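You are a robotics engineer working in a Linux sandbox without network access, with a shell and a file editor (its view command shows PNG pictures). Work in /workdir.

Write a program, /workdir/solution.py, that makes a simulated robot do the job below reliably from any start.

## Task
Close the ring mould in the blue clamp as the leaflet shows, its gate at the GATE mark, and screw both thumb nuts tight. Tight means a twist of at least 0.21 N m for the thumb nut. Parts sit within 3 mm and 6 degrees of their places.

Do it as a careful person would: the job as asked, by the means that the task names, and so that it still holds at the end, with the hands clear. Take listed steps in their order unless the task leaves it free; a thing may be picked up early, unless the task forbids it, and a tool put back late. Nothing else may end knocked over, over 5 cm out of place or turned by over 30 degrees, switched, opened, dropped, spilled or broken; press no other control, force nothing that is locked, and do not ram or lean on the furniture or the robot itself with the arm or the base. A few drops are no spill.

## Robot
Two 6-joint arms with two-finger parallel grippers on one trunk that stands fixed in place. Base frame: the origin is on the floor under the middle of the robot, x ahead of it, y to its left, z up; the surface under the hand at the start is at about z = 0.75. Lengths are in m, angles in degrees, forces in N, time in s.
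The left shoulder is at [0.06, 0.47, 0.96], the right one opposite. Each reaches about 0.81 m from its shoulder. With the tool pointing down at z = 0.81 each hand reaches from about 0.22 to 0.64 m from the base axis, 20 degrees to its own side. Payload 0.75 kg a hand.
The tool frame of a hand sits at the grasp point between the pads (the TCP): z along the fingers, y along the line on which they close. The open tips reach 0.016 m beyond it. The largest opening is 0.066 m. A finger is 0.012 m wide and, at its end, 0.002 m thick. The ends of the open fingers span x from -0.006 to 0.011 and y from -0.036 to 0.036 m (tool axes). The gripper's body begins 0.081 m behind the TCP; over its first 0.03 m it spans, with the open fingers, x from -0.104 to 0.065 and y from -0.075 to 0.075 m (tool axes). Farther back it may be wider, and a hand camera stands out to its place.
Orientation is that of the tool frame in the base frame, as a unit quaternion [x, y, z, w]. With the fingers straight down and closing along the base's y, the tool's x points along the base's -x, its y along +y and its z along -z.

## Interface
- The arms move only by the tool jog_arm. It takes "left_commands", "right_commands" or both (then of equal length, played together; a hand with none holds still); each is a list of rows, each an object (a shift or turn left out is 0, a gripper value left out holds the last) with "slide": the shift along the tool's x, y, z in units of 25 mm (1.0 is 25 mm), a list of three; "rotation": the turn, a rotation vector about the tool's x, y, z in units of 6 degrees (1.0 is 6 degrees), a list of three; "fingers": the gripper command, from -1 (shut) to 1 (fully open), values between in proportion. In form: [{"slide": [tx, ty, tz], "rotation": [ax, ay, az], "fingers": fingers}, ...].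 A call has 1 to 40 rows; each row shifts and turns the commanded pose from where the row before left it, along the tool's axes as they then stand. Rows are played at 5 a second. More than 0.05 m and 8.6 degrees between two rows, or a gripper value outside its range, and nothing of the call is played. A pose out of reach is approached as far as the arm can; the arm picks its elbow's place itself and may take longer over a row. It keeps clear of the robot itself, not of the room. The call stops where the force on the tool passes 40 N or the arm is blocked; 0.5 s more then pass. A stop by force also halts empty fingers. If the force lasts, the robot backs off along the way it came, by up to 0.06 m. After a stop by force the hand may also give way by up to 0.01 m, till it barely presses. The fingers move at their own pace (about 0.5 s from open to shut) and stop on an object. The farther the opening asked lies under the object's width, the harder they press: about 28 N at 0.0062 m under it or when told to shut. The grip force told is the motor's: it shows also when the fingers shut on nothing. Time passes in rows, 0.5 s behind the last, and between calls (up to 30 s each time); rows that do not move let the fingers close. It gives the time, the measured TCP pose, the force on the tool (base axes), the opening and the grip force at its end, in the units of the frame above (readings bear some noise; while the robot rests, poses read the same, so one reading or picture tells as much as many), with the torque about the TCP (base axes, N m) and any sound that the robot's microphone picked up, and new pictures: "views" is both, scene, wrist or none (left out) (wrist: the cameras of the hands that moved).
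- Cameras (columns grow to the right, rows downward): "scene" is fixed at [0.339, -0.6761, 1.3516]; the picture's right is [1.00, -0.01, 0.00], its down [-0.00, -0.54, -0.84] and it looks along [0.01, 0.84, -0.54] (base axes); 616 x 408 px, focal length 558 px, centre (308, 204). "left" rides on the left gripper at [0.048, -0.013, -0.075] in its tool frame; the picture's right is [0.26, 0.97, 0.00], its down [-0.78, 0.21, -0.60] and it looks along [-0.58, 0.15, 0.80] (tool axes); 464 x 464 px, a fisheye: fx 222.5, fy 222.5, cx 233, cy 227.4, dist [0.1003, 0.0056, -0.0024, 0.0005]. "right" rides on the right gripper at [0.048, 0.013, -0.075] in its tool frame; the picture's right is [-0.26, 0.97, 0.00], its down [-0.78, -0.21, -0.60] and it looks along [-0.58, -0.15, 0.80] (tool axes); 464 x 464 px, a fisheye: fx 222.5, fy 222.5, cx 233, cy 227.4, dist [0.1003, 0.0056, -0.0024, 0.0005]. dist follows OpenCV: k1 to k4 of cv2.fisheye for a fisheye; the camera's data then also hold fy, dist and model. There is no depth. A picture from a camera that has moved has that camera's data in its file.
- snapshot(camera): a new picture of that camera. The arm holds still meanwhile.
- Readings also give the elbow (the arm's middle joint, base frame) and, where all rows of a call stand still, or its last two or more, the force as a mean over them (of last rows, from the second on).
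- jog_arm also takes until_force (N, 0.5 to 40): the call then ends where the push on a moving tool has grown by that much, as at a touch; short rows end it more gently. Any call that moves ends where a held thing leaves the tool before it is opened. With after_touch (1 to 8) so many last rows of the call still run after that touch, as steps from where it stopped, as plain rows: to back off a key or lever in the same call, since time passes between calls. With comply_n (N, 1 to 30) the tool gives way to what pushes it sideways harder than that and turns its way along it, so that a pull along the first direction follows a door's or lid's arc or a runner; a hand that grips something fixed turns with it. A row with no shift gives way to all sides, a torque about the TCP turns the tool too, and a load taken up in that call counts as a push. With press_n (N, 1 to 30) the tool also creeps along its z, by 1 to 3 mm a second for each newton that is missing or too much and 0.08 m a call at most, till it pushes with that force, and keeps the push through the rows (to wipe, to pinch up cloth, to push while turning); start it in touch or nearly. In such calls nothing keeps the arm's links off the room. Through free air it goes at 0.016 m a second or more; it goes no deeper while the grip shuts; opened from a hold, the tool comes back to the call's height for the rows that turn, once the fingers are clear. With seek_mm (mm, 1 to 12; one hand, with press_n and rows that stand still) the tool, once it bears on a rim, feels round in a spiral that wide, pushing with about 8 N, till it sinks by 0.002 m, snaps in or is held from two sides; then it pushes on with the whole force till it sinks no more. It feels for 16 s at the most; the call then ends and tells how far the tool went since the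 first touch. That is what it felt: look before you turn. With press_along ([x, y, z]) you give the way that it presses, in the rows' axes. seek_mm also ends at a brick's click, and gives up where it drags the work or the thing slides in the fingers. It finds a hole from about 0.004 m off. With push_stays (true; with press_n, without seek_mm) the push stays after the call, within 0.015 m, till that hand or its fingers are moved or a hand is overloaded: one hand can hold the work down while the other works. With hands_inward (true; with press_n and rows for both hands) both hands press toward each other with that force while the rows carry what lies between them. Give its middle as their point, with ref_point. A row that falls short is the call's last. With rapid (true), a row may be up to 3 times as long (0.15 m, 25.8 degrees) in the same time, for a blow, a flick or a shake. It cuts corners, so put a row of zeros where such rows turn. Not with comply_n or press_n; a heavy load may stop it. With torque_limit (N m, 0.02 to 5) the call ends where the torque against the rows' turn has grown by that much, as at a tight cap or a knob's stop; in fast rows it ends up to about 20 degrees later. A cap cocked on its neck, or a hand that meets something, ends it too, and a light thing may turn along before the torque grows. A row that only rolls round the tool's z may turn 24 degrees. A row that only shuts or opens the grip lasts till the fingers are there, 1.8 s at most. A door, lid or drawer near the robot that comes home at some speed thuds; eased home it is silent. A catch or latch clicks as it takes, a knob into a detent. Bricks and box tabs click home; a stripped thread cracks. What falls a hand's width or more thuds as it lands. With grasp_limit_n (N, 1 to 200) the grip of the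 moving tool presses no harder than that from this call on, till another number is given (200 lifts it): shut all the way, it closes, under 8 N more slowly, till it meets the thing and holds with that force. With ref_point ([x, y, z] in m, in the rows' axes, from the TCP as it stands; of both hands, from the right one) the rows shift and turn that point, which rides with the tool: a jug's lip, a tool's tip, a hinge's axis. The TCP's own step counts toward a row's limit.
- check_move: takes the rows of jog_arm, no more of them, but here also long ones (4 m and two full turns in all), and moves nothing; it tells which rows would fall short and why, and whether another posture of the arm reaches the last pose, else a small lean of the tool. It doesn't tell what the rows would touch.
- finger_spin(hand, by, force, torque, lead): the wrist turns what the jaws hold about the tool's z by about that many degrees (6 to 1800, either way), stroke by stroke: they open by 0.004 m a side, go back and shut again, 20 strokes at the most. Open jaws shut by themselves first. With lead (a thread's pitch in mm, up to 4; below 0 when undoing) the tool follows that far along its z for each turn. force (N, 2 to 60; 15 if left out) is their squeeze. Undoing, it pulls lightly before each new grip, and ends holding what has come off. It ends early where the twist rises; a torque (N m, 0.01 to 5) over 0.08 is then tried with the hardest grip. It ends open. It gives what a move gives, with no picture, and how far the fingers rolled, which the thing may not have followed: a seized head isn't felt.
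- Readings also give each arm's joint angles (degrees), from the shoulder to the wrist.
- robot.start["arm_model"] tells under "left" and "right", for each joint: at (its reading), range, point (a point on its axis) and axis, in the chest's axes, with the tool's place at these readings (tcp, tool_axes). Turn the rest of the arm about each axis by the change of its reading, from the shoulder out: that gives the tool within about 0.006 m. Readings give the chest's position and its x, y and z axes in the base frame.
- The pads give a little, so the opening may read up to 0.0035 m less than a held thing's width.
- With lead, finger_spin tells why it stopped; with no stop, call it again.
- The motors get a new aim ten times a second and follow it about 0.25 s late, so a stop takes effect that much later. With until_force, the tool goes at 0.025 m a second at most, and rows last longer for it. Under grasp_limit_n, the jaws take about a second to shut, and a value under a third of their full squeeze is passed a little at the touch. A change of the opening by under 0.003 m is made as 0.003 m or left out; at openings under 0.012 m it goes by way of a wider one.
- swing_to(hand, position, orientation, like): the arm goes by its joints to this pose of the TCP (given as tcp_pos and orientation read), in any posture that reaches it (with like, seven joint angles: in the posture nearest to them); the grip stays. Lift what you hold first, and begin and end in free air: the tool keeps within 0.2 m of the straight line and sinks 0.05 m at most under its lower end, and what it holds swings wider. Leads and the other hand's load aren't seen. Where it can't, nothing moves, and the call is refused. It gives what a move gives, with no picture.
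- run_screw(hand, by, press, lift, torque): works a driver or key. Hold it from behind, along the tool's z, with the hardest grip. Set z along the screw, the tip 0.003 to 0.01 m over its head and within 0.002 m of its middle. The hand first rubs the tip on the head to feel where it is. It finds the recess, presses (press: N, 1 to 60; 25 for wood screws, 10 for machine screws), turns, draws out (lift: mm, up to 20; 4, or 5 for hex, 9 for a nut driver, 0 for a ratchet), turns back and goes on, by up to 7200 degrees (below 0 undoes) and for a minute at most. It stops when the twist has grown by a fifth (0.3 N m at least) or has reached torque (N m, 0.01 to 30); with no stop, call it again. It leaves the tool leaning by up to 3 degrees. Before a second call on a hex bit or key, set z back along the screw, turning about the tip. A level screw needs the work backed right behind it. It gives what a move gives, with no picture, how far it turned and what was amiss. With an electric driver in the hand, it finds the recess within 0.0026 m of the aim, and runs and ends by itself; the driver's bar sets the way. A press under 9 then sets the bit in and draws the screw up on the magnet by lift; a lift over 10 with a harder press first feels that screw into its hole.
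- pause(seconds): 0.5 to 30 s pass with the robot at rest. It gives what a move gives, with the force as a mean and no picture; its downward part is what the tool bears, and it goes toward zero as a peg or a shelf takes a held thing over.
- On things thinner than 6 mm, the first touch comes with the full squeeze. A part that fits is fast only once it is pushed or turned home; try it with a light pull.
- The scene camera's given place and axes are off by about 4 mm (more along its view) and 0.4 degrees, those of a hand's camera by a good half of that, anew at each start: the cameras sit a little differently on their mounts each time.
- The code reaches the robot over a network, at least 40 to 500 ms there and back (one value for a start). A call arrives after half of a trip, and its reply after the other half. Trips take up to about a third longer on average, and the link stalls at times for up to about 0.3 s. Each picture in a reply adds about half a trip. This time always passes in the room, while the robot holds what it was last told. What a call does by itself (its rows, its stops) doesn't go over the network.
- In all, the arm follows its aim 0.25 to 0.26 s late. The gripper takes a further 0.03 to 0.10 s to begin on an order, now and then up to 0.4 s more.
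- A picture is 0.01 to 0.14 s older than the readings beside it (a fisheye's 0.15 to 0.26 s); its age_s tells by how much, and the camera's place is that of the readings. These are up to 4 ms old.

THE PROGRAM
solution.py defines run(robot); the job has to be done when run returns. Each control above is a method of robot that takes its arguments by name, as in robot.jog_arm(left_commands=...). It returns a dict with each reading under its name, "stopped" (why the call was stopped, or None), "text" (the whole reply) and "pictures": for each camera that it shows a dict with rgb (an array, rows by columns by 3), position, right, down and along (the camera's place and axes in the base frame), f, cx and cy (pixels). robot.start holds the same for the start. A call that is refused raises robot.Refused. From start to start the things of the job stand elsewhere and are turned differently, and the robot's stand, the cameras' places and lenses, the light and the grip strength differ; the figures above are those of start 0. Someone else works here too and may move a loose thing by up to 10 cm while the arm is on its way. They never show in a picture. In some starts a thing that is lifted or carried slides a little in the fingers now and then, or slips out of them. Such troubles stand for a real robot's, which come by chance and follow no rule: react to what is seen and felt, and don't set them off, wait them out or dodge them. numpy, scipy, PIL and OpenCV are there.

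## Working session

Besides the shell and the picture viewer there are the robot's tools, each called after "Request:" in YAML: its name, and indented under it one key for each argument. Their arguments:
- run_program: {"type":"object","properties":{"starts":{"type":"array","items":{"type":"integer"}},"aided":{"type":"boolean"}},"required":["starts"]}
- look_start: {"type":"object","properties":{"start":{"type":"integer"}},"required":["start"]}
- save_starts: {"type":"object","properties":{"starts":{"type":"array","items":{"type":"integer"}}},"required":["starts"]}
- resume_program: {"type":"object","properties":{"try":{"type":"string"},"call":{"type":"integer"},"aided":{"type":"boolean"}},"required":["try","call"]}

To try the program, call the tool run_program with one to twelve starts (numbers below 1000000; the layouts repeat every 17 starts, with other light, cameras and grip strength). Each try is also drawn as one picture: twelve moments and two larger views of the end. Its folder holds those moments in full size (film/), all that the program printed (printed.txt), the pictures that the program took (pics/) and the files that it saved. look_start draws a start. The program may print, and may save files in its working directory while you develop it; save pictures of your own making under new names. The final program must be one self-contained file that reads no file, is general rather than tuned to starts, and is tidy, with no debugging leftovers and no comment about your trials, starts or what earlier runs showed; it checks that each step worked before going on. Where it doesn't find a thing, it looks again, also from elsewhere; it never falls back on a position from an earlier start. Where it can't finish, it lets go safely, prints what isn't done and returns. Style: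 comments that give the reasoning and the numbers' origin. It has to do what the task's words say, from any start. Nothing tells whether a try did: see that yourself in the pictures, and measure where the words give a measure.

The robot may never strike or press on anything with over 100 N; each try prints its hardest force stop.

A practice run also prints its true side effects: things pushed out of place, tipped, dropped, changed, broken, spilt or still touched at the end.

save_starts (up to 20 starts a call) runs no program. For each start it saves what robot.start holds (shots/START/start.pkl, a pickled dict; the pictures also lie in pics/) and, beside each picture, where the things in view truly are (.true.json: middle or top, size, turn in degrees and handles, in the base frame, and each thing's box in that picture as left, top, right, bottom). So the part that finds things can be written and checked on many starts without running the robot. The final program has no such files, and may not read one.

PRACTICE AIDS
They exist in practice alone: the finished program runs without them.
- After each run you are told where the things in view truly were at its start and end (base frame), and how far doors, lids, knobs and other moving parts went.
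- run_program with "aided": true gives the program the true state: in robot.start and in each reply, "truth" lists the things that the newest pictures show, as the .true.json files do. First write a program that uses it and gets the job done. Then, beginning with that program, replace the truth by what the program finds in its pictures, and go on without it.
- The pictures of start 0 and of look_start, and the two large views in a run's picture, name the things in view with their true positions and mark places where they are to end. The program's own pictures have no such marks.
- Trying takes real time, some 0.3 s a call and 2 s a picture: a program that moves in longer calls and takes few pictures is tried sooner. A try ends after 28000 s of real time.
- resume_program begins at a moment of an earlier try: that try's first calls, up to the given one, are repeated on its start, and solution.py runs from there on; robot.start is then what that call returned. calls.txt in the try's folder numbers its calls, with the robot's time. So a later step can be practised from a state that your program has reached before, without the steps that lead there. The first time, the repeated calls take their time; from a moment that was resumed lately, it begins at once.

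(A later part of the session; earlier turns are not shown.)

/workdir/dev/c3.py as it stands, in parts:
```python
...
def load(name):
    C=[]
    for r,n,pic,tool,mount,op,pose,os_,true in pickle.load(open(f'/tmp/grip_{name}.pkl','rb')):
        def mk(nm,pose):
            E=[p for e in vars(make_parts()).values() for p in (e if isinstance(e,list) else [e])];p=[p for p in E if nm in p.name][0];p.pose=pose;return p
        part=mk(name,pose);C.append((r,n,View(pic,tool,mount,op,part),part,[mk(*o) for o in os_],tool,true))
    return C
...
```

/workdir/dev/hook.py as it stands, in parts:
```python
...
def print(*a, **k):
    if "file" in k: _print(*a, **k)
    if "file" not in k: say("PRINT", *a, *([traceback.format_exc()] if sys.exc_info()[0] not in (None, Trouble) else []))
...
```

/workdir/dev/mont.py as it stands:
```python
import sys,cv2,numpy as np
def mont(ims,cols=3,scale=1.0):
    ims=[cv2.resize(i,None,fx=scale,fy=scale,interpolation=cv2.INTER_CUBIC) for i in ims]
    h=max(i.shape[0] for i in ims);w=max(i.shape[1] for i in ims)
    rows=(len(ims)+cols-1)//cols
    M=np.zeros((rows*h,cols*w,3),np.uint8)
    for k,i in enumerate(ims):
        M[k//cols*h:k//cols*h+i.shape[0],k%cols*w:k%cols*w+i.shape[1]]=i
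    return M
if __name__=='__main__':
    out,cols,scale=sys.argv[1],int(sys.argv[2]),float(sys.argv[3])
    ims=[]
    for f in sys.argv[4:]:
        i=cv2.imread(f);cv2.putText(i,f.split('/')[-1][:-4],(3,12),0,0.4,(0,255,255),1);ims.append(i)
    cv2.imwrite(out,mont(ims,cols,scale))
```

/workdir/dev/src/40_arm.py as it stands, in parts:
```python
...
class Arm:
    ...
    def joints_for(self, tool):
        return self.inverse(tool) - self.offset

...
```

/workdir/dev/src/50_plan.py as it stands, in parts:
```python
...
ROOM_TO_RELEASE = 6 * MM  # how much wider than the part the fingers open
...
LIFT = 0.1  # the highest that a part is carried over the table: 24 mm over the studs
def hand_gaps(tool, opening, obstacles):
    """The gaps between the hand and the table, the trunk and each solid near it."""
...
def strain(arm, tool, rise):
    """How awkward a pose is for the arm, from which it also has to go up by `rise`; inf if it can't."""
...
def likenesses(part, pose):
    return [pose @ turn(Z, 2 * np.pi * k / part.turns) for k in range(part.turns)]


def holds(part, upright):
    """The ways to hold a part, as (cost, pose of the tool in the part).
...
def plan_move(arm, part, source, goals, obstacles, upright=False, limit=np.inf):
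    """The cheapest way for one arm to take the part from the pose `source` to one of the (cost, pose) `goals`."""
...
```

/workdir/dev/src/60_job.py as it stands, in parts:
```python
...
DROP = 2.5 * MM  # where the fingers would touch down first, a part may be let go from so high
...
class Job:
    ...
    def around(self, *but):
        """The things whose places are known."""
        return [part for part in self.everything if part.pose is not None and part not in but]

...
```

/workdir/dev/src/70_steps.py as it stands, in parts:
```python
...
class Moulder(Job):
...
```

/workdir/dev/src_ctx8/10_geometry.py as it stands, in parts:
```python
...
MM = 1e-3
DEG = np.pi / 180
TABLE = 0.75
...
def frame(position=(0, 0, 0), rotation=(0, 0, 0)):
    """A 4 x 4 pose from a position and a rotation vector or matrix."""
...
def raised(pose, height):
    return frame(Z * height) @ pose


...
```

Request:
run_program:
  starts: [81,82,83,84,85,86,87,88,89,90,91,92]
  aided: true

```text
start 81: the program ran to its end; ended at 401 s after 164 calls; force stops 0; side effects: mould pin1 is still touched; picture: runs/050_start81/film.png
truly, at the start (base frame, m): mould clamp middle [0.523, 0.213, 0.788], turned -164.0 degrees; pink mould half middle [0.365, 0.198, 0.758], turned 115.0 degrees; brass core middle [0.347, -0.023, 0.772], turned -115.0 degrees; yellow mould half middle [0.556, 0.348, 0.758], turned 107.0 degrees; pressure plate middle [0.547, 0.054, 0.766], turned -91.0 degrees; locating pin middle [0.377, 0.051, 0.766], turned -115.0 degrees; spacer middle [0.411, 0.025, 0.767], turned -115.0 degrees; locating pin middle [0.361, 0.015, 0.766], turned -115.0 degrees; spacer middle [0.386, -0.03, 0.767], turned -115.0 degrees; thumb nut middle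 [0.452, 0.006, 0.77], turned -115.0 degrees; thumb nut middle [0.427, -0.048, 0.77], turned -115.0 degrees; fittings board middle [0.402, -0.004, 0.756], turned -115.0 degrees; ring case middle [0.405, 0.535, 0.769], turned -94.0 degrees; plate rest middle [0.547, 0.054, 0.756], turned -91.0 degrees; ring case middle [0.49, 0.535, 0.769], turned -89.0 degrees; ring case middle [0.575, 0.535, 0.769], turned -86.0 degrees
truly, at the end (base frame, m): mould clamp middle [0.512, 0.221, 0.788], turned -155.0 degrees; pink mould half middle [0.512, 0.22, 0.772], turned -155.0 degrees; brass core middle [0.347, -0.023, 0.772], turned -115.0 degrees; yellow mould half middle [0.556, 0.348, 0.758], turned 107.0 degrees; pressure plate middle [0.547, 0.054, 0.766], turned -91.0 degrees; locating pin middle [0.377, 0.051, 0.766], turned -115.0 degrees; spacer middle [0.411, 0.025, 0.767], turned -115.0 degrees; locating pin middle [0.308, 0.004, 0.794], turned -106.0 degrees; spacer middle [0.387, -0.03, 0.767], turned -115.0 degrees; thumb nut middle [0.452, 0.006, 0.77], turned -115.0 degrees; thumb nut middle [0.427, -0.048, 0.77], turned -115.0 degrees; fittings board middle [0.402, -0.004, 0.756], turned -115.0 degrees; plate rest middle [0.547, 0.054, 0.756], turned -91.0 degrees; counterweight middle [0.575, -0.481, 0.767], turned -90.0 degrees; counterweight middle [0.575, -0.549, 0.767], turned -90.0 degrees; weight board middle [0.605, -0.515, 0.765], turned -90.0 degrees
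ATTEMPTS} times")
<run_path>.Trouble: a step failed 8 times

start 82: the program ran to its end; ended at 320 s after 146 calls; force stops 0; side effects: mould pin1 is still touched; picture: runs/050_start82/film.png
truly, at the start (base frame, m): mould clamp middle [0.495, 0.152, 0.788], turned 156.0 degrees; pink mould half middle [0.314, 0.172, 0.758], turned 142.0 degrees; brass core middle [0.323, -0.073, 0.772], turned -79.0 degrees; yellow mould half middle [0.522, 0.304, 0.758], turned 156.0 degrees; pressure plate middle [0.526, -0.02, 0.766], turned -86.0 degrees; locating pin middle [0.306, 0.005, 0.766], turned -79.0 degrees; spacer middle [0.349, 0.003, 0.767], turned -79.0 degrees; locating pin middle [0.313, -0.035, 0.766], turned -79.0 degrees; spacer middle [0.36, -0.056, 0.767], turned -79.0 degrees; thumb nut middle [0.393, 0.011, 0.77], turned -79.0 degrees; thumb nut middle [0.404, -0.048, 0.77], turned -79.0 degrees; fittings board middle [0.357, -0.026, 0.756], turned -79.0 degrees; plate rest middle [0.526, -0.02, 0.756], turned -86.0 degrees
truly, at the end (base frame, m): mould clamp middle [0.47, 0.174, 0.788], turned 165.0 degrees; pink mould half middle [0.47, 0.174, 0.772], turned 166.0 degrees; brass core middle [0.324, -0.074, 0.772], turned -79.0 degrees; yellow mould half middle [0.522, 0.304, 0.758], turned 156.0 degrees; pressure plate middle [0.526, -0.02, 0.766], turned -86.0 degrees; locating pin middle [0.306, 0.004, 0.766], turned -79.0 degrees; spacer middle [0.349, 0.002, 0.767], turned -79.0 degrees; locating pin middle [0.26, -0.002, 0.793], turned -81.0 degrees; spacer middle [0.36, -0.057, 0.767], turned -79.0 degrees; thumb nut middle [0.393, 0.011, 0.77], turned -79.0 degrees; thumb nut middle [0.404, -0.048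, 0.77], turned -79.0 degrees; fittings board middle [0.357, -0.027, 0.756], turned -79.0 degrees; plate rest middle [0.526, -0.02, 0.756], turned -86.0 degrees; counterweight middle [0.525, -0.481, 0.767], turned -90.0 degrees; weight board middle [0.555, -0.515, 0.765], turned -90.0 degrees; counterweight middle [0.595, -0.549, 0.767], turned -90.0 degrees
ATTEMPTS} times")
<run_path>.Trouble: a step failed 8 times

start 83: the program ran to its end; ended at 1112 s after 483 calls; force stops 0; side effects: mould plate is still touched; picture: runs/050_start83/film.png
truly, at the start (base frame, m): mould clamp middle [0.393, 0.138, 0.788], turned 92.0 degrees; pink mould half middle [0.278, 0.189, 0.758], turned 166.0 degrees; brass core middle [0.349, -0.12, 0.772], turned -58.0 degrees; yellow mould half middle [0.501, 0.284, 0.758], turned -108.0 degrees; pressure plate middle [0.53, 0.024, 0.766], turned -110.0 degrees; locating pin middle [0.305, -0.054, 0.766], turned -58.0 degrees; spacer middle [0.346, -0.04, 0.767], turned -58.0 degrees; locating pin middle [0.326, -0.088, 0.766], turned -58.0 degrees; spacer middle [0.377, -0.091, 0.767], turned -58.0 degrees; thumb nut middle [0.384, -0.016, 0.77], turned -58.0 degrees; thumb nut middle [0.416, -0.067, 0.77], turned -58.0 degrees; fittings board middle [0.364, -0.064, 0.756], turned -58.0 degrees; plate rest middle [0.53, 0.024, 0.756], turned -110.0 degrees; mould leaflet middle [0.709, 0.238, 0.883], turned -85.0 degrees
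truly, at the end (base frame, m): mould clamp middle [0.393, 0.138, 0.788], turned 92.0 degrees; pink mould half middle [0.393, 0.138, 0.772], turned 92.0 degrees; yellow mould half middle [0.393, 0.138, 0.788], turned 91.0 degrees; pressure plate middle [0.299, 0.36, 0.918], turned -5.0 degrees; spacer middle [0.346, -0.039, 0.767], turned -58.0 degrees; spacer middle [0.377, -0.09, 0.767], turned -58.0 degrees; thumb nut middle [0.384, -0.016, 0.77], turned -58.0 degrees; thumb nut middle [0.415, -0.067, 0.77], turned -58.0 degrees; ring case middle [0.355, 0.535, 0.769], turned -94.0 degrees; fittings board middle [0.364, -0.063, 0.756], turned -58.0 degrees; ring case middle [0.44, 0.535, 0.769], turned -89.0 degrees; ring case middle [0.355, 0.615, 0.769], turned -87.0 degrees; pad middle [0.44, 0.575, 0.753], turned -90.0 degrees; plate rest middle [0.53, 0.024, 0.756], turned -110.0 degrees; ring case middle [0.525, 0.535, 0.769], turned -86.0 degrees; ring case middle [0.44, 0.615, 0.769], turned -85.0 degrees
ATTEMPTS} times")
<run_path>.Trouble: a step failed 8 times

start 84: the program ran to its end; ended at 337 s after 143 calls; force stops 0; side effects: mould pin0 is still touched; picture: runs/050_start84/film.png
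truly, at the start (base frame, m): mould clamp middle [0.455, 0.105, 0.788], turned -58.0 degrees; pink mould half middle [0.284, 0.063, 0.758], turned 84.0 degrees; brass core middle [0.346, -0.136, 0.772], turned -80.0 degrees; yellow mould half middle [0.413, 0.263, 0.758], turned -149.0 degrees; pressure plate middle [0.516, -0.074, 0.766], turned -109.0 degrees; locating pin middle [0.329, -0.058, 0.766], turned -80.0 degrees; spacer middle [0.373, -0.061, 0.767], turned -80.0 degrees; locating pin middle [0.336, -0.097, 0.766], turned -80.0 degrees; spacer middle [0.383, -0.12, 0.767], turned -80.0 degrees; thumb nut middle [0.417, -0.053, 0.77], turned -80.0 degrees; thumb nut middle [0.427, -0.112, 0.77], turned -80.0 degrees; fittings board middle [0.381, -0.09, 0.756], turned -80.0 degrees; plate rest middle [0.516, -0.074, 0.756], turned -109.0 degrees; counterweight middle [0.525, -0.531, 0.767], turned -90.0 degrees
truly, at the end (base frame, m): mould clamp middle [0.441, 0.131, 0.788], turned -58.0 degrees; pink mould half middle [0.441, 0.131, 0.772], turned -58.0 degrees; brass core middle [0.346, -0.136, 0.772], turned -80.0 degrees; yellow mould half middle [0.413, 0.263, 0.758], turned -149.0 degrees; pressure plate middle [0.516, -0.074, 0.766], turned -109.0 degrees; locating pin middle [0.278, -0.001, 0.794], turned -70.0 degrees; spacer middle [0.372, -0.061, 0.767], turned -80.0 degrees; locating pin middle [0.336, -0.097, 0.766], turned -80.0 degrees; spacer middle [0.383, -0.12, 0.767], turned -80.0 degrees; thumb nut middle [0.417, -0.053, 0.77], turned -80.0 degrees; thumb nut middle [0.427, -0.112, 0.77], turned -80.0 degrees; fittings board middle [0.381, -0.09, 0.756], turned -80.0 degrees; plate rest middle [0.516, -0.074, 0.756], turned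 -109.0 degrees; counterweight middle [0.525, -0.531, 0.767], turned -90.0 degrees; counterweight middle [0.525, -0.599, 0.767], turned -90.0 degrees; weight board middle [0.555, -0.565, 0.765], turned -90.0 degrees
ATTEMPTS} times")
<run_path>.Trouble: a step failed 8 times

start 85: the program ran to its end; ended at 283 s after 128 calls; force stops 0; side effects: mould pin0 is still touched; picture: runs/050_start85/film.png
truly, at the start (base frame, m): mould clamp middle [0.437, 0.118, 0.788], turned -166.0 degrees; pink mould half middle [0.29, 0.145, 0.758], turned 114.0 degrees; brass core middle [0.318, -0.118, 0.772], turned -104.0 degrees; yellow mould half middle [0.457, 0.238, 0.758], turned 83.0 degrees; pressure plate middle [0.493, -0.088, 0.766], turned -87.0 degrees; locating pin middle [0.334, -0.039, 0.766], turned -104.0 degrees; spacer middle [0.372, -0.059, 0.767], turned -104.0 degrees; locating pin middle [0.324, -0.078, 0.766], turned -104.0 degrees; spacer middle [0.358, -0.117, 0.767], turned -104.0 degrees; thumb nut middle [0.416, -0.07, 0.77], turned -104.0 degrees; thumb nut middle [0.402, -0.128, 0.77], turned -104.0 degrees; fittings board middle [0.368, -0.089, 0.756], turned -104.0 degrees; plate rest middle [0.493, -0.088, 0.756], turned -87.0 degrees; ring case middle [0.355, 0.485, 0.769], turned -94.0 degrees; counterweight middle [0.525, -0.531, 0.767], turned -90.0 degrees
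truly, at the end (base frame, m): mould clamp middle [0.437, 0.118, 0.788], turned -166.0 degrees; pink mould half middle [0.437, 0.118, 0.772], turned -166.0 degrees; brass core middle [0.318, -0.118, 0.772], turned -104.0 degrees; yellow mould half middle [0.457, 0.238, 0.758], turned 83.0 degrees; pressure plate middle [0.493, -0.088, 0.766], turned -87.0 degrees; locating pin middle [0.279, 0.01, 0.789], turned -109.0 degrees; spacer middle [0.372, -0.059, 0.767], turned -104.0 degrees; locating pin middle [0.324, -0.078, 0.766], turned -104.0 degrees; spacer middle [0.358, -0.117, 0.767], turned -104.0 degrees; thumb nut middle [0.416, -0.07, 0.77], turned -104.0 degrees; thumb nut middle [0.402, -0.128, 0.77], turned -104.0 degrees; fittings board middle [0.368, -0.089, 0.756], turned -104.0 degrees; plate rest middle [0.493, -0.088, 0.756], turned -87.0 degrees; counterweight middle [0.525, -0.531, 0.767], turned -90.0 degrees; counterweight middle [0.525, -0.599, 0.767], turned -90.0 degrees; weight board middle [0.555, -0.565, 0.765], turned -90.0 degrees
ATTEMPTS} times")
<run_path>.Trouble: a step failed 8 times

start 86: the program ran to its end; ended at 2192 s after 1176 calls; force stops 0; side effects: none; picture: runs/050_start86/film.png
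truly, at the start (base frame, m): mould clamp middle [0.422, 0.048, 0.788], turned 29.0 degrees; pink mould half middle [0.376, 0.201, 0.758], turned -106.0 degrees; brass core middle [0.298, -0.174, 0.772], turned -100.0 degrees; yellow mould half middle [0.29, 0.099, 0.758], turned -177.0 degrees; pressure plate middle [0.533, -0.133, 0.766], turned -96.0 degrees; locating pin middle [0.309, -0.094, 0.766], turned -100.0 degrees; spacer middle [0.348, -0.112, 0.767], turned -100.0 degrees; locating pin middle [0.302, -0.134, 0.766], turned -100.0 degrees; spacer middle [0.338, -0.171, 0.767], turned -100.0 degrees; thumb nut middle [0.393, -0.12, 0.77], turned -100.0 degrees; thumb nut middle [0.382, -0.179, 0.77], turned -100.0 degrees; counterweight middle [0.525, -0.581, 0.767], turned -90.0 degrees; fittings board middle [0.346, -0.142, 0.756], turned -100.0 degrees; stop rod middle [0.655, -0.58, 0.81], turned -90.0 degrees; weight board middle [0.555, -0.615, 0.765], turned -90.0 degrees; counterweight middle [0.525, -0.649, 0.767], turned -90.0 degrees
truly, at the end (base frame, m): mould clamp middle [0.407, 0.064, 0.788], turned 38.0 degrees; pink mould half middle [0.407, 0.064, 0.772], turned 38.0 degrees; yellow mould half middle [0.407, 0.063, 0.788], turned 38.0 degrees; pressure plate middle [0.406, 0.064, 0.8], turned 38.0 degrees; spacer middle [0.364, 0.03, 0.809], turned -47.0 degrees; spacer middle [0.45, 0.098, 0.809], turned -31.0 degrees; thumb nut middle [0.364, 0.03, 0.822], turned -98.0 degrees; thumb nut middle [0.45, 0.098, 0.822], turned -124.0 degrees; fittings board middle [0.346, -0.141, 0.756], turned -101.0 degrees; ring case middle [0.44, 0.515, 0.769], turned -85.0 degrees; ring case middle [0.525, 0.515, 0.769], turned -93.0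 degrees; counterweight middle [0.525, -0.581, 0.767], turned -90.0 degrees; plate rest middle [0.533, -0.133, 0.756], turned -96.0 degrees; weight board middle [0.555, -0.615, 0.765], turned -90.0 degrees; stop rod middle [0.655, -0.58, 0.81], turned -90.0 degrees

start 87: the program ran to its end; ended at 297 s after 122 calls; force stops 0; side effects: mould pin0 is still touched; picture: runs/050_start87/film.png
truly, at the start (base frame, m): mould clamp middle [0.481, 0.195, 0.788], turned -145.0 degrees; pink mould half middle [0.478, 0.355, 0.758], turned 161.0 degrees; brass core middle [0.361, -0.084, 0.772], turned -96.0 degrees; yellow mould half middle [0.325, 0.068, 0.758], turned -100.0 degrees; pressure plate middle [0.538, -0.012, 0.766], turned -78.0 degrees; locating pin middle [0.366, -0.004, 0.766], turned -96.0 degrees; spacer middle [0.407, -0.019, 0.767], turned -96.0 degrees; locating pin middle [0.362, -0.044, 0.766], turned -96.0 degrees; spacer middle [0.401, -0.078, 0.767], turned -96.0 degrees; thumb nut middle [0.452, -0.023, 0.77], turned -96.0 degrees; thumb nut middle [0.445, -0.083, 0.77], turned -96.0 degrees; fittings board middle [0.407, -0.049, 0.756], turned -96.0 degrees; plate rest middle [0.538, -0.012, 0.756], turned -78.0 degrees; mould leaflet middle [0.715, 0.076, 0.883], turned -86.0 degrees; ring case middle [0.355, 0.535, 0.769], turned -94.0 degrees; ring case middle [0.44, 0.535, 0.769], turned -89.0 degrees
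truly, at the end (base frame, m): mould clamp middle [0.481, 0.195, 0.788], turned -145.0 degrees; pink mould half middle [0.482, 0.195, 0.772], turned -145.0 degrees; brass core middle [0.361, -0.084, 0.772], turned -96.0 degrees; yellow mould half middle [0.325, 0.068, 0.758], turned -100.0 degrees; pressure plate middle [0.538, -0.012, 0.766], turned -78.0 degrees; locating pin middle [0.278, 0.005, 0.793], turned -103.0 degrees; spacer middle [0.407, -0.019, 0.767], turned -96.0 degrees; locating pin middle [0.362, -0.044, 0.766], turned -96.0 degrees; spacer middle [0.401, -0.078, 0.767], turned -96.0 degrees; thumb nut middle [0.452, -0.023, 0.77], turned -96.0 degrees; thumb nut middle [0.445, -0.083, 0.77], turned -96.0 degrees; fittings board middle [0.407, -0.049, 0.756], turned -96.0 degrees; plate rest middle [0.538, -0.012, 0.756], turned -78.0 degrees; counterweight middle [0.525, -0.481, 0.767], turned -90.0 degrees; counterweight middle [0.525, -0.549, 0.767], turned -90.0 degrees; weight board middle [0.555, -0.515, 0.765], turned -90.0 degrees
ATTEMPTS} times")
<run_path>.Trouble: a step failed 8 times

start 88: the program ran to its end; ended at 1363 s after 460 calls; force stops 0; side effects: none; picture: runs/050_start88/film.png
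truly, at the start (base frame, m): mould clamp middle [0.482, 0.16, 0.788], turned -83.0 degrees; pink mould half middle [0.389, 0.327, 0.758], turned 48.0 degrees; brass core middle [0.317, -0.113, 0.772], turned -80.0 degrees; yellow mould half middle [0.34, 0.19, 0.758], turned -97.0 degrees; pressure plate middle [0.504, -0.061, 0.766], turned -121.0 degrees; locating pin middle [0.301, -0.035, 0.766], turned -80.0 degrees; spacer middle [0.344, -0.037, 0.767], turned -80.0 degrees; locating pin middle [0.308, -0.074, 0.766], turned -80.0 degrees; spacer middle [0.354, -0.096, 0.767], turned -80.0 degrees; thumb nut middle [0.388, -0.03, 0.77], turned -80.0 degrees; thumb nut middle [0.398, -0.089, 0.77], turned -80.0 degrees; fittings board middle [0.352, -0.066, 0.756], turned -80.0 degrees; plate rest middle [0.504, -0.061, 0.756], turned -121.0 degrees; counterweight middle [0.525, -0.481, 0.767], turned -90.0 degrees; mould leaflet middle [0.73, 0.097, 0.883], turned -83.0 degrees; stop rod middle [0.655, -0.48, 0.81], turned -90.0 degrees
truly, at the end (base frame, m): mould clamp middle [0.482, 0.16, 0.788], turned -83.0 degrees; pink mould half middle [0.483, 0.16, 0.772], turned -83.0 degrees; brass core middle [0.318, -0.113, 0.772], turned -80.0 degrees; yellow mould half middle [0.34, 0.19, 0.758], turned -97.0 degrees; pressure plate middle [0.504, -0.061, 0.766], turned -121.0 degrees; spacer middle [0.344, -0.037, 0.767], turned -80.0 degrees; locating pin middle [0.308, -0.074, 0.766], turned -80.0 degrees; spacer middle [0.354, -0.097, 0.767], turned -80.0 degrees; thumb nut middle [0.388, -0.03, 0.77], turned -80.0 degrees; thumb nut middle [0.399, -0.089, 0.77], turned -80.0 degrees; fittings board middle [0.352, -0.066, 0.756], turned -80.0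 degrees; plate rest middle [0.504, -0.061, 0.756], turned -121.0 degrees; mould leaflet middle [0.73, 0.097, 0.883], turned -83.0 degrees; ring case middle [0.525, 0.535, 0.769], turned -86.0 degrees; ring case middle [0.44, 0.535, 0.769], turned -89.0 degrees; ring case middle [0.355, 0.535, 0.769], turned -94.0 degrees
ATTEMPTS} times")
<run_path>.Trouble: a step failed 8 times

start 89: the program ran to its end; ended at 2210 s after 1159 calls; force stops 0; side effects: none; picture: runs/050_start89/film.png
truly, at the start (base frame, m): mould clamp middle [0.463, 0.06, 0.788], turned -119.0 degrees; pink mould half middle [0.425, 0.217, 0.758], turned 178.0 degrees; brass core middle [0.243, -0.155, 0.772], turned -102.0 degrees; yellow mould half middle [0.307, 0.103, 0.758], turned -83.0 degrees; pressure plate middle [0.502, -0.137, 0.766], turned -67.0 degrees; locating pin middle [0.257, -0.076, 0.766], turned -102.0 degrees; spacer middle [0.296, -0.094, 0.767], turned -102.0 degrees; locating pin middle [0.248, -0.115, 0.766], turned -102.0 degrees; spacer middle [0.283, -0.153, 0.767], turned -102.0 degrees; thumb nut middle [0.34, -0.103, 0.77], turned -102.0 degrees; thumb nut middle [0.327, -0.162, 0.77], turned -102.0 degrees; fittings board middle [0.292, -0.124, 0.756], turned -102.0 degrees; plate rest middle [0.502, -0.137, 0.756], turned -67.0 degrees
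truly, at the end (base frame, m): mould clamp middle [0.445, 0.081, 0.788], turned -133.0 degrees; pink mould half middle [0.445, 0.081, 0.772], turned -133.0 degrees; yellow mould half middle [0.446, 0.081, 0.788], turned -133.0 degrees; pressure plate middle [0.445, 0.081, 0.8], turned 47.0 degrees; spacer middle [0.482, 0.121, 0.809], turned -10.0 degrees; spacer middle [0.407, 0.041, 0.809], turned -86.0 degrees; thumb nut middle [0.482, 0.121, 0.822], turned -106.0 degrees; thumb nut middle [0.407, 0.041, 0.822], turned -84.0 degrees; pad middle [0.39, 0.475, 0.753], turned -90.0 degrees; ring case middle [0.475, 0.435, 0.769], turned -86.0 degrees; fittings board middle [0.292, -0.123, 0.756], turned -102.0 degrees; counterweight middle [0.475, -0.581, 0.767], turned -90.0 degrees; plate rest middle [0.502, -0.137, 0.756], turned -67.0 degrees; weight board middle [0.505, -0.615, 0.765], turned -90.0 degrees; counterweight middle [0.475, -0.649, 0.767], turned -90.0 degrees; stop rod middle [0.605, -0.58, 0.81], turned -90.0 degrees

start 90: the program ran to its end; ended at 2166 s after 1298 calls; force stops 0; side effects: none; picture: runs/050_start90/film.png
truly, at the start (base frame, m): mould clamp middle [0.45, 0.108, 0.788], turned -33.0 degrees; pink mould half middle [0.292, 0.288, 0.758], turned 82.0 degrees; brass core middle [0.27, -0.206, 0.772], turned -85.0 degrees; yellow mould half middle [0.422, 0.289, 0.758], turned 145.0 degrees; pressure plate middle [0.451, -0.138, 0.766], turned -88.0 degrees; locating pin middle [0.261, -0.126, 0.766], turned -85.0 degrees; spacer middle [0.303, -0.133, 0.767], turned -85.0 degrees; locating pin middle [0.264, -0.166, 0.766], turned -85.0 degrees; spacer middle [0.308, -0.193, 0.767], turned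 -85.0 degrees; thumb nut middle [0.348, -0.13, 0.77], turned -85.0 degrees; thumb nut middle [0.353, -0.189, 0.77], turned -85.0 degrees; plate rest middle [0.451, -0.138, 0.756], turned -88.0 degrees; fittings board middle [0.309, -0.163, 0.756], turned -85.0 degrees; mould leaflet middle [0.703, 0.11, 0.883], turned -83.0 degrees; ring case middle [0.39, 0.435, 0.769], turned -89.0 degrees; ring case middle [0.305, 0.435, 0.769], turned -94.0 degrees
truly, at the end (base frame, m): mould clamp middle [0.429, 0.127, 0.788], turned -32.0 degrees; pink mould half middle [0.429, 0.127, 0.772], turned -32.0 degrees; yellow mould half middle [0.429, 0.127, 0.788], turned -32.0 degrees; pressure plate middle [0.429, 0.127, 0.8], turned -32.0 degrees; spacer middle [0.475, 0.098, 0.809], turned -56.0 degrees; thumb nut middle [0.475, 0.098, 0.822], turned 1.0 degrees; thumb nut middle [0.382, 0.156, 0.822], turned -106.0 degrees; ring case middle [0.305, 0.435, 0.769], turned -94.0 degrees; ring case middle [0.39, 0.435, 0.769], turned -89.0 degrees; pad middle [0.39, 0.475, 0.753], turned -90.0 degrees; ring case middle [0.475, 0.435, 0.769], turned -86.0 degrees; fittings board middle [0.307, -0.161, 0.756], turned -86.0 degrees; ring case middle [0.475, 0.515, 0.769], turned -93.0 degrees; plate rest middle [0.451, -0.138, 0.756], turned -88.0 degrees; counterweight middle [0.475, -0.581, 0.767], turned -90.0 degrees; weight board middle [0.505, -0.615, 0.765], turned -90.0 degrees

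start 91: the program ran to its end; ended at 342 s after 132 calls; force stops 0; side effects: mould pin0 is still touched; picture: runs/050_start91/film.png
truly, at the start (base frame, m): mould clamp middle [0.439, 0.217, 0.788], turned 132.0 degrees; pink mould half middle [0.339, 0.385, 0.758], turned 176.0 degrees; brass core middle [0.308, -0.032, 0.772], turned -108.0 degrees; yellow mould half middle [0.517, 0.371, 0.758], turned 55.0 degrees; pressure plate middle [0.524, -0.06, 0.766], turned -96.0 degrees; locating pin middle [0.33, 0.045, 0.766], turned -108.0 degrees; spacer middle [0.367, 0.022, 0.767], turned -108.0 degrees; locating pin middle [0.317, 0.007, 0.766], turned -108.0 degrees; spacer middle [0.348, -0.035, 0.767], turned -108.0 degrees; thumb nut middle [0.409, 0.008, 0.77], turned -108.0 degrees; thumb nut middle [0.39, -0.049, 0.77], turned -108.0 degrees; fittings board middle [0.36, -0.007, 0.756], turned -108.0 degrees; plate rest middle [0.524, -0.06, 0.756], turned -96.0 degrees; ring case middle [0.355, 0.535, 0.769], turned -94.0 degrees; ring case middle [0.44, 0.535, 0.769], turned -89.0 degrees
truly, at the end (base frame, m): mould clamp middle [0.439, 0.217, 0.788], turned 132.0 degrees; pink mould half middle [0.439, 0.216, 0.772], turned 132.0 degrees; brass core middle [0.308, -0.032, 0.772], turned -109.0 degrees; yellow mould half middle [0.517, 0.371, 0.758], turned 55.0 degrees; pressure plate middle [0.524, -0.06, 0.766], turned -96.0 degrees; locating pin middle [0.263, 0.006, 0.786], turned -116.0 degrees; spacer middle [0.367, 0.022, 0.767], turned -109.0 degrees; locating pin middle [0.318, 0.007, 0.766], turned -109.0 degrees; spacer middle [0.348, -0.035, 0.767], turned -109.0 degrees; thumb nut middle [0.41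, 0.008, 0.77], turned -109.0 degrees; thumb nut middle [0.391, -0.049, 0.77], turned -109.0 degrees; fittings board middle [0.36, -0.007, 0.756], turned -109.0 degrees; plate rest middle [0.524, -0.06, 0.756], turned -96.0 degrees; counterweight middle [0.525, -0.481, 0.767], turned -90.0 degrees; counterweight middle [0.525, -0.549, 0.767], turned -90.0 degrees; weight board middle [0.555, -0.515, 0.765], turned -90.0 degrees
ATTEMPTS} times")
<run_path>.Trouble: a step failed 8 times

start 92: the program ran to its end; ended at 268 s after 118 calls; force stops 0; side effects: mould pin1 is still touched; picture: runs/050_start92/film.png
truly, at the start (base frame, m): mould clamp middle [0.436, 0.131, 0.788], turned -16.0 degrees; pink mould half middle [0.484, 0.364, 0.758], turned -40.0 degrees; brass core middle [0.37, -0.097, 0.772], turned -90.0 degrees; yellow mould half middle [0.579, 0.101, 0.758], turned 101.0 degrees; pressure plate middle [0.561, -0.047, 0.766], turned -61.0 degrees; locating pin middle [0.367, -0.017, 0.766], turned -90.0 degrees; spacer middle [0.409, -0.027, 0.767], turned -90.0 degrees; locating pin middle [0.367, -0.057, 0.766], turned -90.0 degrees; spacer middle [0.409, -0.087, 0.767], turned -90.0 degrees; thumb nut middle [0.454, -0.026, 0.77], turned -90.0 degrees; thumb nut middle [0.454, -0.086, 0.77], turned -90.0 degrees; fittings board middle [0.412, -0.057, 0.756], turned -90.0 degrees; plate rest middle [0.561, -0.047, 0.756], turned -61.0 degrees; ring case middle [0.405, 0.485, 0.769], turned -94.0 degrees
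truly, at the end (base frame, m): mould clamp middle [0.436, 0.131, 0.788], turned -16.0 degrees; pink mould half middle [0.436, 0.13, 0.772], turned -16.0 degrees; brass core middle [0.37, -0.097, 0.772], turned -90.0 degrees; yellow mould half middle [0.579, 0.101, 0.758], turned 101.0 degrees; pressure plate middle [0.561, -0.047, 0.766], turned -61.0 degrees; locating pin middle [0.367, -0.017, 0.766], turned -90.0 degrees; spacer middle [0.409, -0.027, 0.767], turned -90.0 degrees; locating pin middle [0.309, 0.002, 0.792], turned -96.0 degrees; spacer middle [0.409, -0.087, 0.767], turned -90.0 degrees; thumb nut middle [0.454, -0.026, 0.77], turned -90.0 degrees; thumb nut middle [0.454, -0.086, 0.77], turned -90.0 degrees; fittings board middle [0.412, -0.057, 0.756], turned -90.0 degrees; plate rest middle [0.561, -0.047, 0.756], turned -61.0 degrees; counterweight middle [0.575, -0.531, 0.767], turned -90.0 degrees; counterweight middle [0.575, -0.599, 0.767], turned -90.0 degrees; weight board middle [0.605, -0.565, 0.765], turned -90.0 degrees
ATTEMPTS} times")
<run_path>.Trouble: a step failed 8 times
```

```bash
cd /workdir; for s in 81 82 83 84 85 86 87 88 89 90 91 92; do echo "== $s"; grep -E "PRINT|INJECT|STOP|stand_up|take (lying|upturned)" runs/050_start$s/dev.log | cut -c1-130 | awk '{k=$0; sub(/^\[[0-9]+\] /,"",k); if(k!=p)print; p=k}' | head -24; done
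```

```text
== 81
[86] PRINT Trouble: the pink half isn't where it was seen
[147] INJECT pin
[157] PRINT Trouble: the left arm can't go straight to where it is needed
== 82
[129] INJECT pin
[139] PRINT Trouble: the left arm can't go straight to where it is needed
== 83
[43] PRINT Trouble: not found: clamp
[190] INJECT pin
[201] PRINT Trouble: the left arm can't go straight to where it is needed
[436] PRINT Trouble: the pressure plate can't be put in as it is held
[446] PRINT Trouble: there is no room to set the pressure plate down
== 84
[126] INJECT pin
[136] PRINT Trouble: the left arm can't go straight to where it is needed
== 85
[111] INJECT pin
[121] PRINT Trouble: the left arm can't go straight to where it is needed
== 86
[129] INJECT pin
[143] PRINT Trouble: injected pin
[170] take lying pin left cost 6.3 lean 10 [-63.55  69.29  41.38   0.14  81.57  -7.59]
[230] stand_up lying pin [392.86 184.84 749.97   0.     0.    25.5 ]
[708] INJECT nut
[803] stand_up thumb nut [306.1  -39.43 748.81   0.     0.   120.22]
[803] PRINT Trouble: injected nut
[862] stand_up upturned nut [305.68 -37.98 749.93   0.     0.   120.  ]
[1176] PRINT done
== 87
[105] INJECT pin
[115] PRINT Trouble: the left arm can't go straight to where it is needed
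== 88
[109] INJECT pin
[120] STOP jog_arm None True
[123] PRINT Trouble: injected pin
[181] PRINT Trouble: not found: locating pin
== 89
[136] INJECT pin
[146] STOP jog_arm None True
[146] PRINT Trouble: the left arm can't go straight to where it is needed
[147] STOP jog_arm None True
[709] INJECT nut
[802] stand_up thumb nut [335.61  -9.34 749.17   0.     0.   135.12]
[802] PRINT Trouble: injected nut
[863] stand_up upturned nut [339.12  -7.77 750.88   0.     0.   149.99]
[1159] PRINT done
== 90
[101] PRINT Trouble: the left arm can't go straight to where it is needed
[192] INJECT pin
[206] PRINT Trouble: injected pin
[233] take lying pin left cost 6.3 lean 10 [-64.57  61.96  56.65  -5.98  67.44 -45.94]
[286] stand_up lying pin [ 332.93  200.42  749.95   -0.     -0.   -120.37]
[785] INJECT nut
[879] stand_up thumb nut [320.63  -9.27 749.31   0.     0.   134.99]
[879] PRINT Trouble: injected nut
[900] PRINT Trouble: the upturned nut isn't where it was seen
[960] stand_up upturned nut [360.91 -58.46 750.92   0.     0.   -14.99]
[1298] PRINT done
== 91
[115] INJECT pin
[125] PRINT Trouble: the left arm can't go straight to where it is needed
== 92
[101] INJECT pin
[111] PRINT Trouble: the left arm can't go straight to where it is needed
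```

```bash
cd /workdir; for s in 85 90; do echo "== $s"; awk -F'[][]' -v s=$s '(s==85 && $2>=110 && $2<=123) || (s==90 && $2>=88 && $2<=104)' runs/050_start$s/dev.log | cut -c1-170 | head -30; done; python3 - <<'E'
import pickle
for s,cs in (85,(119,120,121,122)),(90,(99,100,101)),(88,(118,119,120,121,122)):
    st,log,_=pickle.load(open(f'runs/050_start{s}/rec.pkl','rb'))
    for c in cs: r=log[c-1][2]; print(s,c,r['left_tcp_pos'],r['left_joint angles'])
E
```

```text
== 85
[110] fingers 0.0 -> 6.4
[111] line l err [-0.15  1.26  1.47  0.31 -0.09  0.19] F None bias [ 0.05 -0.91  0.64 -0.06 -0.75  0.02]
[111] INJECT pin
[112] line l err [-0.59 -0.26  0.28  0.28  0.46 -0.12] F None bias [ 0.05 -0.67  0.12 -0.25 -0.18  0.1 ]
[120] line l err [-1.63 -0.5  -0.32 -0.23 -0.12 -0.23] F None bias [ 0.08 -0.51  0.42 -0.46 -0.66  0.58]
[121] PRINT Trouble: the left arm can't go straight to where it is needed
[122] PRINT Trouble: the left arm can't go straight to where it is needed
[123] PRINT Trouble: the left arm can't go straight to where it is needed
== 90
[88] fingers 60.4 -> 60.8
[89]   fit pink half share 1.00 match 0.97 score 0.91 [-0.13 -0.41  0.27  0.   -0.01  0.  ]
[90] line l err [ 0.05  0.16  1.14 -0.09 -0.27 -0.14] F None bias [-0.02  0.04 -0.2   0.5   0.04 -0.26]
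[90] settle True [0.12 0.16 1.1 ]
[91]   fit pink half share 1.00 match 0.97 score 0.93 [-0.08 -0.14  0.05 -0.06 -0.05  0.07]
[92] line l err [-1.82  0.96 -0.33  0.16  0.34 -0.06] F None bias [-0.05  0.05 -0.24  0.49  0.11 -0.24]
[93] line l err [ 1.29  0.06 -0.47  0.02 -0.21  0.09] F None bias [-0.05  0.05 -0.28  0.54  0.05 -0.28]
[93] settle True [ 1.34  0.05 -0.5 ]
[94] line l err [ 0.09  0.31  0.86  0.13 -0.17 -0.07] F None bias [-0.05 -0.03 -0.28  0.62  0.06 -0.35]
[94] settle True [0.13 0.36 0.83]
[96] fingers 0.0 -> 45.7
[97] line l err [-1.59  0.89 -1.84  0.26  0.53  0.3 ] F None bias [-0.05  0.15 -0.21  0.56  0.13 -0.43]
[98] line l err [ 0.63 -0.28  0.37  0.01  0.22 -0.23] F None bias [-0.05  0.3  -0.46  0.55  0.4  -0.25]
[100] line l err [ 0.54  0.27 -0.34 -0.11  0.08  0.3 ] F None bias [ 0.09 -0.12 -0.37  0.14  0.02  0.44]
[101]   fit pink half share 0.89 match 0.99 score 0.89 [  0.28  -4.38  -8.91 -16.94  -0.33   0.03]
[101]   fit clamp share 0.73 match 1.00 score 0.89 [ 0.47  0.22  0.45  0.14 -0.16  0.01]
[101] PRINT Trouble: the left arm can't go straight to where it is needed
[103] line l err [ 0.64 -0.11  2.98 -0.22 -0.07  0.4 ] F None bias [ 0.09 -0.22 -0.59  0.06  0.24  0.33]
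85 119 [0.2807, 0.009, 0.8709] [67.0, 31.4, 0.0, 81.6, -7.5, 59.3, 4.7]
85 120 [0.2777, 0.0066, 0.8128] [66.8, 36.3, 0.0, 85.2, -6.7, 49.9, 4.3]
85 121 [0.2602, 0.0023, 0.8119] [68.8, 29.1, 0.0, 119.6, -165.1, 20.4, 163.6]
85 122 [0.2602, 0.0025, 0.8117] [68.9, 29.1, 0.0, 119.6, -165.0, 20.4, 163.3]
90 99 [0.4196, 0.1023, 0.8666] [53.7, 42.6, 0.0, 64.7, -21.5, 80.9, -61.7]
90 100 [0.4198, 0.1011, 0.8139] [53.7, 46.5, 0.0, 67.9, -21.8, 73.4, -60.2]
90 101 [0.4194, 0.1011, 0.8129] [53.7, 46.6, 0.0, 67.9, -21.8, 73.4, -60.2]
88 118 [0.2585, 0.0088, 0.8126] [65.2, 40.8, 0.0, 76.2, 4.2, 65.0, 20.9]
88 119 [0.2709, 0.0246, 0.8134] [72.7, 27.3, 0.0, 113.0, -75.9, 20.8, 102.1]
88 120 [0.2713, 0.0218, 0.812] [72.7, 27.8, 0.0, 113.0, -79.5, 20.4, 105.5]
88 121 [0.2715, 0.0219, 0.812] [72.7, 27.8, 0.0, 113.0, -79.6, 20.5, 105.5]
88 122 [0.2717, 0.0216, 0.8122] [72.7, 27.8, 0.0, 113.0, -79.9, 20.5, 105.8]
```

```bash
cd /workdir; awk -F'[][]' '$2>=385 && $2<=450' runs/050_start83/dev.log | grep -v "\] line" | cut -c1-170 | head -50; echo; awk -F'[][]' '$2>=20 && $2<=50' runs/050_start83/dev.log | grep -v "\] line" | cut -c1-170 | head -30
```

```text
[386] settle True [0.12 0.85 0.61]
[389] sink left 11.00
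[391]   fit yellow half share 0.91 match 0.98 score 0.84 [-0.06  0.09 -0.08  0.26  0.2  -0.01]
[391]   fit clamp share 0.76 match 0.96 score 0.81 [ 0.05 -0.37  1.02 -0.16 -0.   -0.21]
[391]   fit pink half share 0.93 match 1.00 score 0.94 [-0.32  0.2  -0.08 -0.01 -0.01  0.2 ]
[395] settle True [ 0.42 -0.24 -0.16]
[398] sink left 9.92
[400]   fit yellow half share 0.91 match 1.00 score 0.86 [ 0.03 -0.05  0.06 -0.14 -0.07 -0.  ]
[400]   fit clamp share 0.77 match 0.98 score 0.78 [-0.25  0.15  1.08 -0.15  0.01  0.2 ]
[400]   fit pink half share 0.91 match 1.00 score 0.93 [ 0.15 -0.11 -0.15 -0.02 -0.   -0.25]
[402] settle True [0.44 0.14 0.53]
[407] sink left -0.14
[408]   fit yellow half share 0.91 match 0.98 score 0.84 [-0.01  0.23 -0.24  0.54  0.02 -0.1 ]
[410] fingers 54.4 -> 54.2
[412]   fit clamp share 0.80 match 0.99 score 0.77 [-0.02  0.02  0.94 -0.44  0.04  0.08]
[412]   fit search yellow half 0.80
[412]   fit yellow half share 1.00 match 0.99 score 0.79 [ 0.9  -0.48  0.91 -0.26  0.1  -0.14]
[412] seated yellow half True
[412] checkpoint 6
[412] ===== 7 drawing the clamp nearer t=954
[412] checkpoint 7
[412] ===== 8 putting in a pressure plate t=954
[417] take pressure plate left cost 5.7 lean 30 [-36.54  79.14  23.39 -23.72  66.43  74.91]
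[420] fingers 66.0 -> 66.0
[421]   fit pressure plate share 1.00 match 1.00 score 0.73 [-0.21  0.68  1.67 -0.26 -0.01 -0.03]
[423] settle True [-0.23 -0.75 -0.35]
[424]   fit pressure plate share 1.00 match 1.00 score 0.70 [ 0.12 -0.15  1.73 -0.55  0.06 -0.05]
[425] settle True [-0.82  0.83 -0.63]
[433] settle False [ 0.78 -0.4   2.46]
[435] fingers 0.0 -> 48.0
[436] PRINT Trouble: the pressure plate can't be put in as it is held
[440] fingers 46.0 -> 45.9
[446] PRINT Trouble: there is no room to set the pressure plate down
[449] fingers 55.9 -> 56.1

[21]   fit clamp share 0.88 match 0.97 score 0.83 [ 5.35 -0.15 -4.14 -4.18 -3.64  0.14]
[21] spot clamp False like 0.62 share 0.88 match 0.97 score 0.83 [418.15 149.35 745.86  -0.42  -6.15  90.06]
[23]   fit clamp share 1.00 match 0.99 score 0.93 [  1.97   2.91 -11.72  -3.81  -4.12  -2.16]
[23] spot clamp False like 0.51 share 1.00 match 0.99 score 0.93 [405.24 149.31 738.28   0.24  -6.2   87.76]
[25]   fit clamp share 0.53 match 0.95 score 0.70 [ -0.46   5.2  -14.64  -6.33  -0.44   0.12]
[25] spot clamp False like 0.53 share 0.53 match 0.95 score 0.70 [408.8  163.54 735.36   5.31  -4.62 -89.78]
[27]   fit clamp share 1.00 match 1.00 score 0.95 [  1.55   2.16 -11.63  -3.39  -3.89  -2.36]
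[27] spot clamp False like 0.48 share 1.00 match 1.00 score 0.95 [404.64 149.08 738.37   0.39  -5.68  87.57]
[29]   fit clamp share 0.68 match 1.00 score 0.89 [-1.14 -1.85  5.37 -4.84 -2.33  0.19]
[29] spot clamp False like 0.61 share 0.68 match 1.00 score 0.89 [423.85 140.86 755.37   5.63  -1.97 -89.74]
[31]   fit clamp share 1.00 match 1.00 score 0.91 [  2.42   1.94 -11.63  -4.09  -4.17  -1.93]
[31] spot clamp False like 0.53 share 1.00 match 1.00 score 0.91 [405.91 149.28 738.37   0.06  -6.46  87.98]
[33]   fit clamp share 1.00 match 0.97 score 0.81 [ -4.66  -0.33 -12.04  -3.65  -4.62  -0.54]
[33] spot clamp False like 0.60 share 1.00 match 0.97 score 0.81 [412.33 155.34 737.96   0.77  -6.49  89.38]
[35]   fit clamp share 1.00 match 0.99 score 0.90 [-3.43  0.46 -8.39 -4.   -3.91  0.74]
[35] spot clamp False like 0.54 share 1.00 match 0.99 score 0.90 [403.69 143.94 741.61  -0.23  -6.17  87.66]
[37] spot clamp -
[39]   fit clamp share 0.85 match 1.00 score 0.79 [ -2.94  11.11 -24.24  -3.5   -4.95  -2.5 ]
[39] spot clamp False like 0.56 share 0.85 match 1.00 score 0.79 [405.06 160.49 725.76   1.31  -6.61  90.41]
[41]   fit clamp share 1.00 match 1.00 score 0.91 [-5.17 -1.2  -7.86 -3.9  -3.99  0.67]
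[41] spot clamp False like 0.56 share 1.00 match 1.00 score 0.91 [403.99 143.26 742.14  -0.09  -6.16  87.6 ]
[43] spot clamp -
[43] PRINT Trouble: not found: clamp
[48]   fit clamp share 1.00 match 0.97 score 0.87 [ -3.76  -2.48 -12.51  -3.39  -3.97  -0.36]
[48] spot clamp False like 0.60 share 1.00 match 0.97 score 0.87 [414.48 156.24 737.49   0.45  -5.78  89.57]
[50]   fit clamp share 1.00 match 0.97 score 0.90 [ -2.34   0.96 -10.1   -3.68  -3.72  -2.06]
[50] spot clamp False like 0.54 share 1.00 match 0.97 score 0.90 [405.52 145.91 739.9    0.03  -5.79  87.87]
```

```bash
cd /workdir/dev; cat rp.py | head -40; cat > g3.py <<'E'
from cases import *
d='/workdir/runs/050_start83/'
st=pickle.load(open(d+'ck_7.pkl','rb'));log=pickle.load(open(d+'rec.pkl','rb'))[1]
job=Moulder(SimpleNamespace(start=st['start']));E=job.everything
for p,(pose,floor,b) in zip(E,st['parts']):p.pose,p.floor,p.base=pose,floor,None if b is None else E[b]
for a,dd in zip((job.left,job.right),st['arms']): a.__dict__.update(dd);a.held=None
L=pickle.load(open(d+'looks.pkl','rb'))[1]
l=[l for l in L if l[0]>436][0];grip=l[7];print(l[0],l[6],grip.round(3))
arm=job.left;part=job.parts.plate
goal=job.parts.clamp.pose@frame([0,0,.046])
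plan=plan_move(arm,part,part.pose,[(0,goal)],job.around(part));print(plan.cost,(inv(plan.tool)@plan.source).round(3))
for pose in likenesses(part,goal):
    tool=pose@raised(inv(grip),DROP)
    print((arm.joints_for(tool)/DEG).round(0),(arm.joints_for(raised(tool,TABLE+LIFT-pose[2,3]))/DEG).round(0),(hand_gaps(tool,part.width+ROOM_TO_RELEASE,job.around(part))/MM).round(1).min())
    for c,h in holds(part,False):
        tool=pose@h
        if c<2.5 and strain(arm,tool,0.054)<9: print('  ',round(c,1),(arm.joints_for(tool)/DEG).round(0),(hand_gaps(tool,part.width+ROOM_TO_RELEASE,job.around(part))/MM).round(1).min())
E
python3 g3.py
```

```text
"""offline helpers: load the current sources, replay a recorded run, draw fits"""
import sys,glob,pickle,os,cv2,numpy as np
sys.path.insert(0,'/workdir/dev')
from mont import mont
np.set_printoptions(precision=2,suppress=True,linewidth=200)
def source(*extra):
    g={'__name__':'sol'}
    for f in sorted(glob.glob('/workdir/dev/src/*.py'))+['/workdir/dev/'+e for e in extra]:
        exec(compile(open(f).read(),f,'exec'),g)
    return g
def rundir(n):
    return sorted(glob.glob(f'/workdir/runs/{n}*'))[0] if n else max(glob.glob('/workdir/runs/*'),key=os.path.getmtime)
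def fat(r):
    r=dict(r)
    if r.get('pictures'): r['pictures']={c:dict(p,rgb=cv2.imdecode(p['rgb'],1)) for c,p in r['pictures'].items()}
    return r
class End(BaseException): pass
class Replay:
    class Refused(Exception): pass
    def __init__(s,n,upto=10**9):
        s.start,s.log,s.fits=pickle.load(open(rundir(n)+'/rec.pkl','rb'));s.i=0;s.upto=upto
    def __getattr__(s,name):
        def call(**k):
            if s.i>=min(len(s.log),s.upto): raise End()
            nm,kk,r=s.log[s.i];s.i+=1
            if nm!=name or set(k)!=set(kk): print('diverged at',s.i,name,list(k),'vs',nm,list(kk));raise End()
            return fat(r)
        return call
def draw(g,view,part,pose,others=(),z=3,half=None,gamma=0.8,im=None):
    o=g['outline'](view,part,pose,others)
    im=cv2.resize((255*(view.picture['rgb'][:,:,::-1]/255)**gamma).astype(np.uint8),None,fx=z,fy=z,interpolation=cv2.INTER_CUBIC)
    if len(o.pixels):
        d,c=g['find_edges'](view,o,2,part.hue);d=np.where(c>.05,abs(d),9).min(1);c=(d<9)*1.
        for u,dd,cc,sh in zip(o.pixels,d,c,o.sharp):
            cv2.circle(im,tuple(int(v) for v in (u+.5)*z),1,(255,0,255) if cc<.06 else (255,128,0) if not sh else (0,255,0) if abs(dd)<.7 else (0,0,255),-1)
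    if half:
        c=(view.project(g['carry'](pose,[0,0,getattr(part,'height',0)/2]))*z).astype(int);c=np.clip(c,half,464*z-half)
        im=im[c[1]-half:c[1]+half,c[0]-half:c[0]+half].copy()
    return im
def replay(n,upto=10**9,extra=('hook.py','exp.py'),keep=lambda n,name:True,z=3,half=None):Traceback (most recent call last):
  File "/workdir/dev/g3.py", line 8, in <module>
    l=[l for l in L if l[0]>436][0];grip=l[7];print(l[0],l[6],grip.round(3))
                                                              ^^^^^^^^^^
AttributeError: 'NoneType' object has no attribute 'round'
```

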